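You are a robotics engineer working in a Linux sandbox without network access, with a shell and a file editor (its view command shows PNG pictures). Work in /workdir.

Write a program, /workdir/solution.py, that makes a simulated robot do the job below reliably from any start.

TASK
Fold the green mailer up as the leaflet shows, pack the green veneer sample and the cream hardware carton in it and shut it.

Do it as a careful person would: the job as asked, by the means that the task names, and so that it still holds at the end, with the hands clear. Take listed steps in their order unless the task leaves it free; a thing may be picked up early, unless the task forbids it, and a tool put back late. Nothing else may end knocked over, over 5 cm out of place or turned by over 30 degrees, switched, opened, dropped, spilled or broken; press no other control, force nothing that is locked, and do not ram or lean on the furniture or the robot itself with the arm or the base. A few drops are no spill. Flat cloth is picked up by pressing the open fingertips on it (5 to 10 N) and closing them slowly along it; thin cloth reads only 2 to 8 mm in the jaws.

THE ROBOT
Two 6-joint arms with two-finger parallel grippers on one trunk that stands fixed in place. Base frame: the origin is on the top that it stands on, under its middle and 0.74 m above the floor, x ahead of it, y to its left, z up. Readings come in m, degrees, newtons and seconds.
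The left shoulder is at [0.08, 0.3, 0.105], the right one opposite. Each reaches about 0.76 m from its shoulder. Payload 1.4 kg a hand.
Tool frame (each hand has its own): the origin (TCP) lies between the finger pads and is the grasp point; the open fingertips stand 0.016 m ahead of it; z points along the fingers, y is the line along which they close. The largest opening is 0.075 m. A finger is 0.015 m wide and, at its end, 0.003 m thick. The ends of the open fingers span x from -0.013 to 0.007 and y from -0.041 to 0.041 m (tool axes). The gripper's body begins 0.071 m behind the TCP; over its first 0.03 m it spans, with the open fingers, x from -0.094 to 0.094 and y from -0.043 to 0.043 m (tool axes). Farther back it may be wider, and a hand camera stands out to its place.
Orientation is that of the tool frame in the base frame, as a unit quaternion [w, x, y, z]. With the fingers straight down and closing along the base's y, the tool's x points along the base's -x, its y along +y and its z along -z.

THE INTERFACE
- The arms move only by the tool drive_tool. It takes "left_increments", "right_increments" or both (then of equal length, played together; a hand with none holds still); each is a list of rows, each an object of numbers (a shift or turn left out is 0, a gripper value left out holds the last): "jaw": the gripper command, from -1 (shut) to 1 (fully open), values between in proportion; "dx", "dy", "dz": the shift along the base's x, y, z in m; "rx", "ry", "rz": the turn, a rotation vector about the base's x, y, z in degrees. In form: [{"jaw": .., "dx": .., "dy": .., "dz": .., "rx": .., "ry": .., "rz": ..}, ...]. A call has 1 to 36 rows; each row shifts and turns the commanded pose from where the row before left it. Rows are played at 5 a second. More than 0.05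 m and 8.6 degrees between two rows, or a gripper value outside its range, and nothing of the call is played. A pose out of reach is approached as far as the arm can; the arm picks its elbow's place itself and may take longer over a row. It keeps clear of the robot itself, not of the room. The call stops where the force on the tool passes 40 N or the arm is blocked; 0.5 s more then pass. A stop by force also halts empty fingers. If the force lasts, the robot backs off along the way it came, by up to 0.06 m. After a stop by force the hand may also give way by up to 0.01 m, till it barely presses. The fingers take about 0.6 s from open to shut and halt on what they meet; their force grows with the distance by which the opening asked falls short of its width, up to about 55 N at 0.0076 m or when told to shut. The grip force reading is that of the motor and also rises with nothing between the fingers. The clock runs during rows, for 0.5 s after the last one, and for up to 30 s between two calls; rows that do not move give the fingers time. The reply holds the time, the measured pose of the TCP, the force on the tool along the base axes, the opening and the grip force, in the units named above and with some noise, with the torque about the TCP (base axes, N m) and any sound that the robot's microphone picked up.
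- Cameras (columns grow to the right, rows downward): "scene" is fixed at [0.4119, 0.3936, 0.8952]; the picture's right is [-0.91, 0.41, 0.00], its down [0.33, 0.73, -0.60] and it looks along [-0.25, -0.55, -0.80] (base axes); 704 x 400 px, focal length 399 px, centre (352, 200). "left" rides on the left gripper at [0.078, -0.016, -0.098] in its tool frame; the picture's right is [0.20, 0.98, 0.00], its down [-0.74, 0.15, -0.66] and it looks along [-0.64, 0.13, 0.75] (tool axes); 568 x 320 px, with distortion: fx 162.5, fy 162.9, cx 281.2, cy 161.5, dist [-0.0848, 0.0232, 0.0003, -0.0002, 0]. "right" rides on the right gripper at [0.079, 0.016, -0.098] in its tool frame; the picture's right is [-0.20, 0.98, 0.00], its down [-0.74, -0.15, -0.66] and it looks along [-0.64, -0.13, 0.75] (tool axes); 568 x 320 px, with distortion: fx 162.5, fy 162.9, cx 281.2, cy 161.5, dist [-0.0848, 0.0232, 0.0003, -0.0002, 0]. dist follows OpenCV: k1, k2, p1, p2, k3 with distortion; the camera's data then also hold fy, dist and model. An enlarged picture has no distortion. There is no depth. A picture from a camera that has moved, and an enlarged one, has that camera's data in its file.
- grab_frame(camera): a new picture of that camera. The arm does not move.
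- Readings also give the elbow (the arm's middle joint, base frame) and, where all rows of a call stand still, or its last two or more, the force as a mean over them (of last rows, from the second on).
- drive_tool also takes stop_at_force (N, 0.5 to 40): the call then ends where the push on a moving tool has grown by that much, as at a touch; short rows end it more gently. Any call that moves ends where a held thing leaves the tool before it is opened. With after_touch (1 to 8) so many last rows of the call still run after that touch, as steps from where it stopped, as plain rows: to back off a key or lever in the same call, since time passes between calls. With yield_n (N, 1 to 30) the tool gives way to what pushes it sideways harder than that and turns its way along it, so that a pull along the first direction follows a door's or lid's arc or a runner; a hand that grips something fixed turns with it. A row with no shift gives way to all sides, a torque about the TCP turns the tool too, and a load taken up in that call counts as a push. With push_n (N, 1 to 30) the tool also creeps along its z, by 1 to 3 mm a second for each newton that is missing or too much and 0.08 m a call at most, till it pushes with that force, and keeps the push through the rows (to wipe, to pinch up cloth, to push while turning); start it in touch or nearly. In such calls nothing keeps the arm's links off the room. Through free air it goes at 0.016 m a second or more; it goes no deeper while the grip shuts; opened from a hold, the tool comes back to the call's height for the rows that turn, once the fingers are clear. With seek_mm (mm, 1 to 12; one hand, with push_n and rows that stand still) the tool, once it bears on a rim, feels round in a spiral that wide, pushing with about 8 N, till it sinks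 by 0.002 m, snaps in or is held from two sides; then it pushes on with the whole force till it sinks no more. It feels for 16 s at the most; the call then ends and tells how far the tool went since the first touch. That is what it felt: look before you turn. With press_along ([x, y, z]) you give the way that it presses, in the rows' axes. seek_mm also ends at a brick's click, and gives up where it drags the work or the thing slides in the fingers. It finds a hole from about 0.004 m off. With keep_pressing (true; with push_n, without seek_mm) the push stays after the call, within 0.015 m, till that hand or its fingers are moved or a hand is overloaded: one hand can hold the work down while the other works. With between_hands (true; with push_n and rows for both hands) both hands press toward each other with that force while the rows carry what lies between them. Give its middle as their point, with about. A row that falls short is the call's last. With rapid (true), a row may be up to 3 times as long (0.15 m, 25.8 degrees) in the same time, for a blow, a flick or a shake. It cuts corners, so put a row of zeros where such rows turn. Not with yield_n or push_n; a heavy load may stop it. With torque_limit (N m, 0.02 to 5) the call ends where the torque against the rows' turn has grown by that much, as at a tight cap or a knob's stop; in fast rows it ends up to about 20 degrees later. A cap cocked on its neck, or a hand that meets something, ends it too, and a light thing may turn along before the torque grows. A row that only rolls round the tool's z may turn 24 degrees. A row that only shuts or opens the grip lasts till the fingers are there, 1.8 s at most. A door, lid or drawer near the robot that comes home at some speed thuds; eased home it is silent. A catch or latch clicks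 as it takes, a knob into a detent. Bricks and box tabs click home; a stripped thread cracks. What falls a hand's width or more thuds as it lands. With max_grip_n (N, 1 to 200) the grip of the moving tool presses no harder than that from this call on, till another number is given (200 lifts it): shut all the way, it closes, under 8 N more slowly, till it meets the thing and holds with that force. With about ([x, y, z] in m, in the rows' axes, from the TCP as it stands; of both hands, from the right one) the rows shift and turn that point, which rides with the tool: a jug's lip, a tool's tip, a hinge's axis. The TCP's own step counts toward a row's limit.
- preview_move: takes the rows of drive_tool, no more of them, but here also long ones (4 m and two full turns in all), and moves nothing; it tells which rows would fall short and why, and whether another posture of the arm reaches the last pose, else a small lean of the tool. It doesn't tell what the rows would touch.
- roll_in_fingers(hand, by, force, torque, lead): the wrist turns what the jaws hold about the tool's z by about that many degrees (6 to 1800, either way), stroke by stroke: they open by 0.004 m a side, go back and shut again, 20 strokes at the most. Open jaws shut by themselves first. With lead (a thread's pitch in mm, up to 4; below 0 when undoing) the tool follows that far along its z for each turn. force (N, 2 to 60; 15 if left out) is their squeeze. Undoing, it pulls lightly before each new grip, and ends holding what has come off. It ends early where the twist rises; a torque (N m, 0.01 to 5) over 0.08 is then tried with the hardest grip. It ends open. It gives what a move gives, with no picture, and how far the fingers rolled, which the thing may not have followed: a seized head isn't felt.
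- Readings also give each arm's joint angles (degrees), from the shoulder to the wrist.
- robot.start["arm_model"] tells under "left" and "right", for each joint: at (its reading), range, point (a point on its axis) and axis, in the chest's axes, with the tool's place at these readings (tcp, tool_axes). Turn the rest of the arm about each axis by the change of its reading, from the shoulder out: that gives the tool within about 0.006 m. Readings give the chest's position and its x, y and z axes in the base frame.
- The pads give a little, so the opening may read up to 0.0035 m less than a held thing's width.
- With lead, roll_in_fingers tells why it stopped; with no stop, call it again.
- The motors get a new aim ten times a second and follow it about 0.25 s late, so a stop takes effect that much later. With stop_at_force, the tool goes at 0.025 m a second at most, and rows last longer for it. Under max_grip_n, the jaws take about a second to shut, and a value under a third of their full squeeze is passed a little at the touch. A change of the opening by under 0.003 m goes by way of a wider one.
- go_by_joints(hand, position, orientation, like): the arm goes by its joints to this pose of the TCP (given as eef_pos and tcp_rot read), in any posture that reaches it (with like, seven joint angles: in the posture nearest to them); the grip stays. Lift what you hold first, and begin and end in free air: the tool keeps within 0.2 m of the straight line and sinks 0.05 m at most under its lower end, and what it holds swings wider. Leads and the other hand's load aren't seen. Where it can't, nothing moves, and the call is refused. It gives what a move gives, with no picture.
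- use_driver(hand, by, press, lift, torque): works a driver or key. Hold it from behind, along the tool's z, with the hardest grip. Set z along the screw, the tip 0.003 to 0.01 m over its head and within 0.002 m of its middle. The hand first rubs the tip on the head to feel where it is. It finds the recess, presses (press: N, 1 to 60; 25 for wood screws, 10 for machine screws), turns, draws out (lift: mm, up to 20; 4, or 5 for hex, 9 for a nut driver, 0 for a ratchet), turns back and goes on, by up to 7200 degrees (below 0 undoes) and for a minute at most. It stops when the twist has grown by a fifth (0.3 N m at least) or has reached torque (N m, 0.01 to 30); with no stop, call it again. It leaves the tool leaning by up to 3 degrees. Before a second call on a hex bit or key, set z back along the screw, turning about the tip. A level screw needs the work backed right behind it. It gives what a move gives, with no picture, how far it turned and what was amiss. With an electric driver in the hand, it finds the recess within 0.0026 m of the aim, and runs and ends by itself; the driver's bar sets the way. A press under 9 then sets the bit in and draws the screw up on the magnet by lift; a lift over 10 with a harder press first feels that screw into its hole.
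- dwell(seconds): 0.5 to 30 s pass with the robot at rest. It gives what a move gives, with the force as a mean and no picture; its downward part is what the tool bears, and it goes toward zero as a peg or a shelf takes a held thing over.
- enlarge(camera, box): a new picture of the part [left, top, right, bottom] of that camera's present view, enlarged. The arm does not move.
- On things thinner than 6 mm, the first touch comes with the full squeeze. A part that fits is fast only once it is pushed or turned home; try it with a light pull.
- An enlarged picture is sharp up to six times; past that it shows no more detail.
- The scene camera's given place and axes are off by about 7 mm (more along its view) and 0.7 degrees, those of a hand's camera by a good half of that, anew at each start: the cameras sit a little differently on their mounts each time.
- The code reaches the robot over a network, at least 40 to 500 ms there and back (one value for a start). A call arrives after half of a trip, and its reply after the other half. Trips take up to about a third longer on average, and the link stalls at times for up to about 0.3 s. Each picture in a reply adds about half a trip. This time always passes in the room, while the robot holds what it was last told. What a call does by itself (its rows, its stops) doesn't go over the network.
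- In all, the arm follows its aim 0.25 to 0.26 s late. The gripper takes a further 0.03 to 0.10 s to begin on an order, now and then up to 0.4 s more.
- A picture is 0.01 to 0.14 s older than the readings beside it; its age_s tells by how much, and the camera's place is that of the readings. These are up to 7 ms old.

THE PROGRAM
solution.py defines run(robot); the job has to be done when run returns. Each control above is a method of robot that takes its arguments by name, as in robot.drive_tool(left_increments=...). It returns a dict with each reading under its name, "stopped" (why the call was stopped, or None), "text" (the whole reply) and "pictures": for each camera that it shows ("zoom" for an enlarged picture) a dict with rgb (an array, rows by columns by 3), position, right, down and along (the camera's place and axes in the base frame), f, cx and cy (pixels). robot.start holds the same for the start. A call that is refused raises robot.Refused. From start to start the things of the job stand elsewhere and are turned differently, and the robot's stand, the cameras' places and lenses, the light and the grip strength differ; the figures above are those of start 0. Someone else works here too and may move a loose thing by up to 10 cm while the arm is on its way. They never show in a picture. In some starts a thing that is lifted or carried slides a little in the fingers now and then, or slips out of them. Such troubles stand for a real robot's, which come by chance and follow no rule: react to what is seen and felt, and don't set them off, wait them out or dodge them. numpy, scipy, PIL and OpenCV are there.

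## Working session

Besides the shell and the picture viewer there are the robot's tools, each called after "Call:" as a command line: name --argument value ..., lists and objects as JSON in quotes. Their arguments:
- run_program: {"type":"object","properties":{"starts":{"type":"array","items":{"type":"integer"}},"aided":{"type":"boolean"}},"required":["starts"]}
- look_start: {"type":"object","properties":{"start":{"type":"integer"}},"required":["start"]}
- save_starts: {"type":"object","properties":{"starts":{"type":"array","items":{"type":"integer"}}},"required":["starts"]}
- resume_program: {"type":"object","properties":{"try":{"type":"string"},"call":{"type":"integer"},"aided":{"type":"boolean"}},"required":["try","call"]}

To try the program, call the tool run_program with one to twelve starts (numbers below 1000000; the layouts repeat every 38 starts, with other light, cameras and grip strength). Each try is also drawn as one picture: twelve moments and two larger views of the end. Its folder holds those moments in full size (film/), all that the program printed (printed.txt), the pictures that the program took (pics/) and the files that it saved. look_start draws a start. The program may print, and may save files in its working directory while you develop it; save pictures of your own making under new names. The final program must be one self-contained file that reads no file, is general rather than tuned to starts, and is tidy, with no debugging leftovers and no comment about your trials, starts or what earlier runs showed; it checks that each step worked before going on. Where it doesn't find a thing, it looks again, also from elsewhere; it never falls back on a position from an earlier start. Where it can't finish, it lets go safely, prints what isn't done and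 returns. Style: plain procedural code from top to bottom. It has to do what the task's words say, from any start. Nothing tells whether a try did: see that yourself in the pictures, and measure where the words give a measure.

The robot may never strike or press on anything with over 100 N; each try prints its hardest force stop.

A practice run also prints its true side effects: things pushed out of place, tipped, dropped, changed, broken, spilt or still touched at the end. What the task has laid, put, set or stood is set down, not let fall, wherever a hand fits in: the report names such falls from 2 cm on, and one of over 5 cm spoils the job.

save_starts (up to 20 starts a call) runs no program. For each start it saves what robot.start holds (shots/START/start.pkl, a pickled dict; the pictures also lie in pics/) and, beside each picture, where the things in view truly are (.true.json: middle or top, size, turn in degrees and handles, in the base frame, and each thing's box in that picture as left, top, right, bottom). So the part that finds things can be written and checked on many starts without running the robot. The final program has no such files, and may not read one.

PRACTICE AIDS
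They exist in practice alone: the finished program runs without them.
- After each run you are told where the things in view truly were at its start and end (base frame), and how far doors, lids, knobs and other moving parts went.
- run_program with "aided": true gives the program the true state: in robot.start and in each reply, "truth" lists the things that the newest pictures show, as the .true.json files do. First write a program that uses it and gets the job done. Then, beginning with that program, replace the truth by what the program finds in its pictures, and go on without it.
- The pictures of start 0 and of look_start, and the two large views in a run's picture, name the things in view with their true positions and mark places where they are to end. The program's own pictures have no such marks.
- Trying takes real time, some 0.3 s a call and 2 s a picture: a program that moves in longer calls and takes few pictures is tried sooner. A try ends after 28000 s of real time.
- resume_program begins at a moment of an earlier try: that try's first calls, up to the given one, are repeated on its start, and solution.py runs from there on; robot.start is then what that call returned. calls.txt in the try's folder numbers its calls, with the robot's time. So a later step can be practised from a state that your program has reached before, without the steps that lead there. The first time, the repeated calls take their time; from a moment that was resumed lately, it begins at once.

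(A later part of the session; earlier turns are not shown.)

```bash
cd /workdir && wc -l src/* dev/*.py && cat dev/x4.py
```

```text
   173 src/1_arm.py
    90 src/2_box.py
   173 src/3_move.py
   215 src/4_see.py
   102 src/5_folds.py
    60 src/6_steps.py
    20 dev/base0.py
    86 dev/base1.py
    40 dev/base2.py
    14 dev/body.py
     1 dev/cal26.py
    31 dev/e1.py
    38 dev/e10.py
    48 dev/e11.py
    19 dev/e12.py
    17 dev/e2.py
    21 dev/e3.py
    27 dev/e4.py
    20 dev/e5.py
    28 dev/e6.py
    27 dev/e7.py
    30 dev/e8.py
    28 dev/e9.py
    21 dev/h.py
    37 dev/kin.py
    12 dev/lib.py
    36 dev/mock.py
   205 dev/model.py
    20 dev/mont.py
    47 dev/opt.py
     2 dev/res.py
    91 dev/x.py
    27 dev/x1.py
    17 dev/x2.py
    17 dev/x2b.py
    18 dev/x3.py
    10 dev/x4.py
     8 dev/x5.py
  1876 total
def main(robot):
    resume(robot); unhold('left'); park('left'); look(); hold('right'); lift_flap('left'); h='left'
    P=side_path(); up=dict(P[5],p=P[5]['p']+[-0.04,0,0.005],force=np.array([-2.5,0,0])); move(h,at(h,P[4:6]+[up,up,backed_off(P[5],0),backed_off(P[4],0.02),backed_off(P[4],0.07)])); look(); say('set')
    unhold('right',62); park('right'); look(); hold('left'); shift('left',.255,.005,-74)
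    h='right'; lift_flap(h); ways=at(h,side_path())
    move(h,ways[4:7]); move('left',at('left',[front_hold(89,press=10)])); move(h,ways[7:8]); unhold('left',88); look(); say('alone',h)
    bhold('left'); move('left',at('left',[back_hold(89,press=10)])); look(); say('back up','left'); ways=at(h,side_path())
    move(h,ways[8:],rest=3); look(); fine_state(); g=dict(ways[-1],width=0.03); move(h,[g,g,backed_off(g,0.06)]); look(); fine_state()
    ways=at(h,seat_path()); move(h,ways[:4]); look(); say('on',h); fine_state(); move(h,ways[4:7]); shot('a',rad=.13); say('pressed',h); fine_state(); move(h,ways[7:]); look(); fine_state()
    g=back_hold(86,width=0.02); move('left',at('left',[g,g,backed_off(g,0.06)])); sync(); park('left'); park('right'); shot('b',rad=.2); fine_state(); say('end')
```

Call:
resume_program --try "033_start26" --call 133 --aided true

```text
start 26: the program ran to its end; ended at 421 s after 55 calls; force stops 0; side effects: none; picture: runs/038_start26/film.png
truly, at the start (base frame, m): green mailer middle [0.246, -0.018, 0.002], turned 49.0 degrees; green veneer sample middle [0.312, -0.277, 0.008], turned -155.0 degrees; green mailer inside top [0.243, -0.016, 0.003], turned 49.0 degrees; cream hardware carton middle [0.254, 0.339, 0.009], turned 5.0 degrees; green mailer right inner wall middle [0.373, 0.131, 0.002], turned to 0.0 degrees (shut 90.0, open 0.0); green mailer right wall top middle [0.352, 0.105, 0.002], turned to 0.0 degrees (shut 90.0, open 0.0); green mailer left front ear middle [0.233, -0.165, 0.002], turned to -0.0 degrees (shut 90.0, open 0.0); green mailer right back ear middle [0.259, 0.128, 0.002], turned to 0.0 degrees (shut 90.0, open 0.0); green mailer right outer wall middle [0.33, 0.08, 0.002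], turned to -0.0 degrees (shut 90.0, open 0.0); green mailer front wall middle [0.312, -0.075, 0.002], turned to 0.0 degrees (shut 90.0, open 0.0); green mailer right lid wing middle [0.186, 0.177, 0.002], turned to 0.0 degrees (shut 90.0, open 0.0); green mailer right front ear middle [0.389, 0.017, 0.002], turned to -0.0 degrees (shut 90.0, open 0.0); green mailer left outer wall middle [0.162, -0.116, 0.002], turned to -0.0 degrees (shut 90.0, open 0.0); green mailer left wall top middle [0.14, -0.142, 0.002], turned to 0.0 degrees (shut 90.0, open 0.0); green mailer left inner wall middle [0.118, -0.167, 0.002], turned to 0.0 degrees (shut 90.0, open 0.0); green mailer back wall middle [0.18, 0.038, 0.002], turned to -0.0 degrees (shut 90.0, open 0.0)
truly, at the end (base frame, m): green mailer middle [0.263, 0.001, 0.002], turned -70.0 degrees; green veneer sample middle [0.312, -0.277, 0.008], turned -155.0 degrees; green mailer inside top [0.267, 0.002, 0.003], turned -70.0 degrees; cream hardware carton middle [0.254, 0.339, 0.009], turned 5.0 degrees; green mailer left lid wing middle [0.335, 0.141, 0.102], turned to 26.1 degrees (shut 90.0, open 0.0); green mailer left inner wall middle [0.198, 0.178, 0.038], turned to 1.1 degrees (shut 90.0, open 0.0); green mailer right wall top middle [0.311, -0.128, 0.051], turned to 52.5 degrees (shut 90.0, open 0.0); green mailer right inner wall middle [0.303, -0.106, 0.073], turned to 38.8 degrees (shut 90.0, open 0.0); green mailer left wall top middle [0.209, 0.15, 0.025], turned to 1.0 degrees (shut 90.0, open 0.0); green mailer left back ear middle [0.279, 0.122, 0.038], turned to 58.0 degrees (shut 90.0, open 0.0); green mailer right front ear middle [0.25, -0.117, 0.038], turned to 62.7 degrees (shut 90.0, open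 0.0); green mailer right outer wall middle [0.304, -0.11, 0.025], turned to 49.1 degrees (shut 90.0, open 0.0); green mailer left outer wall middle [0.22, 0.12, 0.013], turned to 21.3 degrees (shut 90.0, open 0.0); green mailer tuck flap middle [0.424, 0.06, 0.162], turned to -1.0 degrees (shut 90.0, open 0.0); green mailer right back ear middle [0.352, -0.08, 0.038], turned to 61.2 degrees (shut 90.0, open 0.0); green mailer left front ear middle [0.176, 0.083, 0.038], turned to 59.9 degrees (shut 90.0, open 0.0)
truly, parts that move: green mailer right inner wall turns from 90 (shut) to 0 (open) degrees: 0 at the start, 0 to 73.7 on the way, 38.8 at the end; green mailer right wall top turns from 90 (shut) to 0 (open) degrees: 0 at the start, 0 to 91.5 on the way, 52.5 at the end; green mailer left front ear turns from 90 (shut) to 0 (open) degrees: -0 at the start, -0 to 63.3 on the way, 59.9 at the end; green mailer right back ear turns from 90 (shut) to 0 (open) degrees: 0 at the start, 0 to 93.8 on the way, 61.2 at the end; green mailer right outer wall turns from 90 (shut) to 0 (open) degrees: -0 at the start, -0 to 90.5 on the way, 49.1 at the end; green mailer front wall turns from 90 (shut) to 0 (open) degrees: 0 at the start, 0 to 90 on the way, 57.9 at the end; green mailer right lid wing turns from 90 (shut) to 0 (open) degrees: 0 at the start, -0.5 to 0 on the way, -0.5 at the end; green mailer right front ear turns from 90 (shut) to 0 (open) degrees: -0 at the start, -0 to 90.2 on the way, 62.7 at the end
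```

```bash
cd /workdir && ./lg | tail -40; cat dev/h.py dev/x.py; cat src/5_folds.py
```

```text
== 038_start26
#140 hold r err[2 -2 -1] rot[0 0 0] F[0 -1 11] w2.0 g60 M243,-20,-92 F=90 B=52 fe+=62 be+=57 fe-=63 be-=58 w-=26
#146 down r err[2 0 0] rot[0 0 0] F[0 0 9] w2.0 g60 M246,-25,-94 F=54 o-=21 t-=9 i-=8
#148 set M246,-25,-94 B=50 o-=42 t-=1 i-=1
#154 hold l err[-2 -3 -1] rot[0 0 0] F[0 -2 13] w2.0 g60 M248,-23,-94 F=90 o-=6
#157 moved l err[-1 1 0] rot[1 0 0] F[2 -1 12] w2.0 g60 M258,5,-74 o-=9
#163 down l err[0 -3 -1] rot[-1 0 0] F[-1 -1 9] w2.0 g60 M258,7,-73 F=55 o+=21 t+=9 i+=8 o-=21
#168 alone r err[3 -2 -4] rot[-1 0 0] F[2 0 5] w64.9 g2 M257,7,-73 F=86 o+=90 t+=29 i+=20 fe+=90 be+=94 o-=12 fe-=61
#171 bhold l err[0 0 1] rot[0 0 -1] F[-1 1 8] w2.0 g60 M257,8,-73 B=53 be-=85
#173 back up l err[3 -3 -1] rot[-2 0 0] F[1 2 10] w2.0 g60 M257,8,-73 B=88 be+=90
 o89.0 t90.2 i73.7 F84.2 B88.0
 o69.4 t59.8 i42.7 F62.3 B88.0
#180 on r err[-12 0 12] rot[2 3 2] F[1 -1 8] w59.5 g0 M260,8,-72 F=56 o+=60 t+=44 i+=58 fe+=77 be+=86 o-=20
 o60.1 t44.0 i58.5 F56.5 B88.1
#182 pressed r err[-11 -6 4] rot[0 2 2] F[-1 0 17] w59.8 g3 M260,8,-72 t+=35 i+=70
 o60.0 t35.1 i69.5 F57.3 B88.1
 o50.1 t52.7 i39.0 F57.3 B88.2
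 o49.1 t52.5 i38.8 F57.9 B55.1
#188 end M263,1,-70 B=55 o+=49 t+=52 i+=39 fe+=63 be+=61 be-=58
SD={'left':-1,'right':1}
def at(h,ways): return on_box(mirrored(ways,SD[h]),STATE['box'])
def look(): snap('scene'); return sync()
def hold(h):
    f=STATE['box']['front']+8; g=front_hold(f,0,0.04)
    visit(h,at(h,[backed_off(g,0.06),g]+[front_hold(f)]*3+[front_hold(90,press=12)]),rest=1,max_grip_n=200); look(); say('hold',h)
def unhold(h,f=70):
    g=front_hold(f,0,0.04); move(h,at(h,[front_hold(f),g,g,backed_off(g,0.06)]))
def ear(h,wall):
    with tr(h):
        ways=at(h,ear_path(wall)); visit(h,ways[:-2]); look(); say(wall,h); move(h,ways[-2:]); look(); say('off')
def bhold(h):
    b=STATE['box']; f,e=b['back'],b['back ear'+'+-'[h=='left']]+3; g=back_hold(f,e,0,0.03)
    visit(h,at(h,[backed_off(g,0.06),g]+[back_hold(f,e)]*3+[back_hold(f+3,press=8)]),rest=1,max_grip_n=200); look(); say('bhold',h)
def fine_state(s='+'): b=tbox(); log('    o%.1f t%.1f i%.1f F%.1f B%.1f'%(b['outer'+s],b['top'+s],b['inner'+s],b['front'],b['back']))
def lift_flap(h):
    o=OTHER[h]; H=lambda *a,**k:at(o,[front_hold(*a,**k)])
    ways=at(h,side_path()); visit(h,ways[:2]); move(o,H(90,0.07),rest=1)
    move(h,ways[2:3]); move_hands({h:ways[3:4]*3,o:H(65,0.025)+H(54)+H(54,press=8)}); look(); say('down',o)
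def shift(h,*pose):
    move(h,at(h,[front_hold(85)])); STATE['box'].update(zip(('x','y','yaw'),pose)); move(h,at(h,[front_hold(85),front_hold(90,press=10)])); look(); say('moved',h)
# ---- experiment helpers
import pickle,traceback,re
from PIL import Image
np.set_printoptions(precision=4,suppress=True,linewidth=170)
DBG=dict(T={},pics=[],seen=set(),n=0)
def log(*a):
    if 'f' not in DBG: DBG['f']=open('log.txt','w')
    print(*a,file=DBG['f']); DBG['f'].flush()
TN={'front':'front wall','back':'back wall','lid':'lid','tuck':'tuck flap'}
for t_,s_ in (('+','right'),('-','left')): TN.update({'outer'+t_:s_+' outer wall','top'+t_:s_+' wall top','inner'+t_:s_+' inner wall','front ear'+t_:s_+' front ear','back ear'+t_:s_+' back ear','wing'+t_:s_+' lid wing'})
SH=lambda n:''.join(w[0] for w in n.split())+n[-1] if n[-1] in '+-' else n[0].upper()
def tbox(T=None):
    T=T or DBG['T']; m=T['green mailer']
    b=dict(STATE.get('box',FLAT),x=m['centre'][0],y=m['centre'][1],yaw=m['yaw'],**{n:T['green mailer '+t]['now'] for n,t in TN.items() if 'green mailer '+t in T})
    return b
def sbox(b,names=NAMES[1:]): return 'M%.0f,%.0f,%.0f '%(b['x']*1000,b['y']*1000,b['yaw'])+' '.join('%s=%.0f'%(SH(n),b[n]) for n in names if abs(b[n])>0.9)
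def tstate():
    if 'green mailer' not in DBG['T']: return ''
    b=tbox(); old=DBG.setdefault('old',dict(FLAT)); ch=[n for n in NAMES[1:] if abs(b[n]-old[n])>1.4]; old.update({n:b[n] for n in ch}); t=DBG['T']['green mailer']['tilt']
    return 'M%.0f,%.0f,%.0f '%(b['x']*1000,b['y']*1000,b['yaw'])+('tilt%d '%t if t else '')+' '.join('%s=%.0f'%(SH(n),b[n]) for n in ch)
def keep(): DBG.setdefault('states',{})[DBG['n']]=pickle.dumps({k:v for k,v in STATE.items() if k not in('robot','reading','heard')})
class Spy:
    def __init__(s,r): s.r=r; s.start=r.start; s.Refused=r.Refused; s.upd(r.start)
    def upd(s,r):
        for x in r.get('truth') or []: DBG['T'][x['name']]=x
    def __getattr__(s,n):
        def f(**k):
            keep(); r=getattr(s.r,n)(**k); s.upd(r); DBG['n']+=1
            ex=[l for l in r.get('text','').split('\n') if l and not re.match('time|left_|right_|chest|left joints|right joints|stops so far',l)]
            if ex and n in('drive_tool','dwell'): log('  !',DBG['n'],re.sub(r'\(the readings are.*one','',' | '.join(ex))[:200])
            for c,p in (r.get('pictures') or {}).items(): DBG['pics'].append((DBG['n'],k.get('camera'),p,{a:b for a,b in STATE['reading'].items() if a not in('pictures','truth')},dict(DBG['T'])))
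            return r
        return f
def say(tag,h=None):
    s=''
    if h:
        w=STATE['way'][h]; p,R=true_forward(h,joints(h))[:2]; B=rot(Z,STATE['box']['yaw']); r=STATE['reading']
        s='%s err%s rot%s F%s w%.1f g%.0f'%(h[0],np.round(1000*(p+R@w['at']-w['p']-w['R']@w['at'])@B).astype(int),np.round(turn_between(w['R'],R)@B).astype(int),np.round(np.array(r[h+'_contact_force'])@B).astype(int),1000*opening(h),r[h+'_grip_force'])
    log('#%d'%DBG['n'],tag,s,tstate())
def shot(name,cam='scene',at=(0,0,0.05),rad=0.16):
    if cam!='scene': im=STATE['robot'].grab_frame(camera=cam)['pictures'][cam]['rgb']
    else:
        c=DBG.get('sc') or DBG.setdefault('sc',snap('scene')); b=STATE['box']; p=rot(Z,b['yaw'])@at+[b['x'],b['y'],0]; uv=project(c,p); s=rad*c['fx']/np.linalg.norm(p-c['p'])
        im=STATE['robot'].enlarge(camera='scene',box=[int(max(0,uv[0]-s)),int(max(0,uv[1]-s)),int(min(704,uv[0]+s)),int(min(400,uv[1]+s))])['pictures']['zoom']['rgb']
    Image.fromarray(im).save(name+'.png')
def sync():
    if not mock(): STATE['box']=tbox()
    return STATE['box']
def begin(robot,**saved):
    STATE.update(robot=Spy(robot),reading=robot.start,error={h:ERROR_GUESS for h in SIDE},command={},way={},mount={},heard='',obstacles=np.zeros((0,4)),doubt={n:[0.0008]*3+[0.15]*3 for n in('left','right','scene')})
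    STATE.update(saved)
    if 'left_eef_pos' not in robot.start: pause(0.5)
    for h in SIDE: take_pose(h)
    DBG['sc']=snap('scene'); STATE['box']=dict(FLAT,**saved['box']) if 'box' in saved else tbox(); sync()
def run(robot):
    try: main(robot)
    except Exception: log('\n'.join(l[:140] for l in traceback.format_exc().split('\n') if not re.match(r'\s*[~^]',l))[-600:])
    finally: keep(); pickle.dump(DBG['pics'],open('pics.pkl','wb')); pickle.dump(DBG['states'],open('states.pkl','wb'))
def rm(h,ways):
    q=postures(h,ways); m=np.minimum(q-JOINT_LOW,JOINT_HIGH-q); i,j=np.unravel_index(m.argmin(),m.shape); return '%.0f(J%d@%d)'%(m.min(),j+1,i)
PARK=np.array([-10,-20,103,70,90,0.])
def qway(h,q,w=OPEN):
    p,R=true_forward(h,np.array(q,float))[:2]; return step(p+R@TIP,R,w)
def park(h): travel(h,qway(h,PARK))
import contextlib
@contextlib.contextmanager
def tr(*hs):
    try: yield
    except Trouble as e:
        log('TROUBLE',str(e)[:40],'line',traceback.extract_tb(e.__traceback__)[1].line[:60])
        for h in hs: let_go(h)
def jr(h,ways): return joint_room(postures(h,ways)).min()
def ar(h,ways,w=0): return 1000*arm_room(h,postures(h,ways),w).min()
def gap2(A,B):
    a,b=arm_balls('left',postures('left',A),0),arm_balls('right',postures('right',B),0); return 1000*min(ball_gap(i,j) for i,j in zip(a,b))
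_play=play
def play(tracks,**o):
    for h,(q,w) in tracks.items():
        m=joint_room(q)
        if m.min()<2: log('@ tight',h,'row',m.argmin(),'of',len(q),np.round(q[m.argmin()]),[f.line[:50] for f in traceback.extract_stack() if f.name=='main'])
    _play(tracks,**o)
def mock(): return type(STATE['robot'].r).__name__=='Mock'
def assume(h,way):
    if mock(): STATE['robot'].r.P[h]=forward(h,postures(h,[way])[0])[:2]; STATE['robot'].r.w[h]=way['width']; pause(0.5)
    STATE['way'][h]=way; STATE['command'][h]=postures(h,[way])[0]
def resume(robot):
    STATE.update(pickle.loads(RES),robot=Spy(robot),reading=robot.start,heard=''); DBG['n']=RES_N
    if mock():
        for h in SIDE: assume(h,STATE['way'][h])
    if 'left_eef_pos' not in robot.start: pause(0.5)
    DBG['sc']=snap('scene'); return sync()
# ---------------------------------------------------------------- the hands' paths, in the mailer's axes

def tipped(out, camera_side, angle):
    return tool_axes(out * sin(angle) - Z * cos(angle), camera_side)


def pinch_lift_path(hinge, out, reach, camera_side, top):
    """One finger presses beside the hinge, the other nips the flap's edge, and the hand tips over and back."""
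    def axes(angle):
        return tipped(out, camera_side, angle)
    outer, wide = np.sign(axes(0)[:, 1] @ out), min(OPEN, reach + 0.014)
    beside = hinge + out * (reach + 0.005)
    heel = beside - wide * out + CARD * Z
    ways = [step(beside + 0.06 * Z, axes(-6), wide, outer),
            step(beside + 0.008 * Z, axes(-6), wide, outer, pace=0.02),
            step(beside, axes(-6), wide, outer, -4 * Z, pace=0.004),
            step((beside + heel) / 2, axes(-3.5), wide, 0, -16 * Z)]
    for share in (0.25, 0.5, 0.75, 1, 1):
        width = wide - share * 0.005
        way = step(heel + out * width / 2 * (1 - 0.6 * share) - 0.001 * Z, axes(share - 3.5), width, -0.6 * share * outer, -18 * Z)
        ways.append(dict(way, width=wide - 0.016 * share))
    for angle, press in [(a, 18) for a in np.r_[0, np.linspace(4, top, int(top / 7.4) + 1)]] + [(top, 6), (12, 5)]:
        way = step(heel + 0.003 * sin(angle) * Z, axes(angle), wide - 0.005 - 0.003 * sin(angle), -outer, -press * Z, 0.016)
        ways.append(dict(way, width=wide - 0.022))
    return ways + [step(heel + 0.004 * Z, axes(5), OPEN, -outer), step(heel + 0.07 * Z, axes(0), OPEN, -outer)]


def grip(u, v, heading, side, width=0):
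    """The fingertips either side of the flat card at (u, v), pointing along the heading, the camera to one side."""
    along = rot(Z, heading)[:, 0]
    return step([u, v, CARD / 2], tool_axes(along, side * np.cross(Z, along)), width, pace=0.02)


def on_panel(way, name, box, **changes):
    return placed([way], *panel_frames(dict(box, **changes))[name])[0]


def press_path():
    """Shut fingers come down on the bottom, from over the front wall's + end."""
    press = step([0.03, -0.025, CARD + 0.002], on_panel(grip(0, 0, 112, -1), 'front', FLAT, front=65)['R'], 0, 0, -16 * Z, 0.01)
    return [dict(backed_off(press, 0.08), pace=0.03), dict(backed_off(press, 0.018, Z), pace=0.02), backed_off(press, 0.002, Z), press, press]


def front_hold(wall=90, lift=0, width=0, press=0):
    """The grip on the front wall's + half."""
    way = backed_off(on_panel(grip(0.04, -0.08, 125, -1, width), 'front', FLAT, front=wall), lift, Z)
    return dict(way, force=-press * Z, at=(PANELS['front']['hinge'] + 0.04 * X - way['p']) @ way['R'])


EAR_PUSHES = {'front': ([(128, -79, 38), (131, -65, 38), (131, -47, 38), (121, -30, 38), (103, -21, 38), (87, -20, 38)],
                        (17, 9, 7), (38, -17, -3)),
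              'back': ([(128, 98, 16), (131, 82, 16), (132, 58, 24), (124, 40, 30), (103, 31, 35), (82, 32, 36)],
                       (41, 6, -112), (56, -22, -129))}


def ear_path(wall):
    """Shut fingers go behind the wall's + ear, push it round and come back."""
    tips, first, last = (np.array(part, float) for part in EAR_PUSHES[wall])
    ways = [step(tip, leaning(*first + (last - first) * ear / 120), 0, 0,
                 1.5 * (ear > 0) * np.array([-sin(ear), -np.sign(tip[1]) * cos(ear), 0]), 0.02)
            for tip, ear in zip(tips / 1000, (0, 0, 30, 60, 90, 120))]
    return [backed_off(ways[0], 0.05)] + ways + [ways[-1], backed_off(ways[3], 0.012, X), backed_off(ways[3], 0.07)]


def back_hold(wall, ear=85, lift=0, width=0, press=0):
    """The grip on the back wall's + ear."""
    way = backed_off(on_panel(grip(0.124, 0.09, -147, 1, width), 'back ear+', FLAT, **{'back': wall, 'back ear+': ear}), lift, Z)
    return dict(way, force=-press * Z, at=(PANELS['back']['hinge'] + 0.09 * X - way['p']) @ way['R'])


def span(first, second, lean, push=(0, 0, 0), pace=0.015):
    """The fingertips at two points (in mm), the first one pushing, with the hand leant away from its camera."""
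    first, second = np.array([first, second]) / 1000
    y = unit(first - second)
    return step(first, rot(y, lean) @ tool_axes(y * y[2] - Z, np.cross(Z, y)), np.linalg.norm(first - second), 1, push, pace)


def side_path():
    def shut(tip, lean, push=(0, 0, 0)):
        return step(np.array(tip) / 1000, leaning(lean, 0, -175), 0, 0, push, 0.02)
    return [shut((245, -32, 70), 35), shut((242, -32, 20), 35), shut((202, -32, 20), 37), shut((190, -25, 42), 45),
            shut((163, -15, 68), 48, (-0.7, 0, 0.7)), shut((134, -8, 82), 45, (-1.2, 0, 0.5)),
            span((107, -6, 88), (112, -72, 60), 38, (-2, 0, 0)),
            span((81, -6, 84), (86, -62, 52), 33, (-2, 0, -4)),
            span((72, -6, 72), (82, -61, 44), 28, (-1.5, 0, -4.5)),
            span((71, -6, 59), (84, -61, 37), 22, (-1.5, 0, -4.5)),
            span((71, -12, 58), (100, -68, 36), 16, (-1.5, 0, -4.5)),
            span((71, -20, 58), (120, -52, 32), -5, (-1.5, 0, -4.5)),
            span((71, -24, 57), (103, -24, 37), -20, (-1, 0, -4.5)),
            span((69, -24, 45), (101, -24, 32), -20, (0, 0, -4)),
            span((77, -24, 28), (101, -24, 25), -20, (0, 0, -3)),
            step([0.095, -0.024, 0.02], leaning(2, -20, -90), 0, pace=0.012)]


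def seat_path():
    """One finger rights the front wall while the other presses the double wall's top."""
    above = span((91, -2, 82), (86, -72, 60), 15)
    return [backed_off(above, 0.03), above, span((91, -2, 66), (86, -72, 44), 15, (0, 0, -3), 0.008),
            span((91, -2, 66), (86, -58, 48), 15, (0, 0, -3), 0.008)] + [span((91, -2, 64), (86, -58, 46), 15, (0, 0, -16))] * 3 + [
            span((91, -2, 66), (86, -68, 45), 15), backed_off(above, 0.03)]
```

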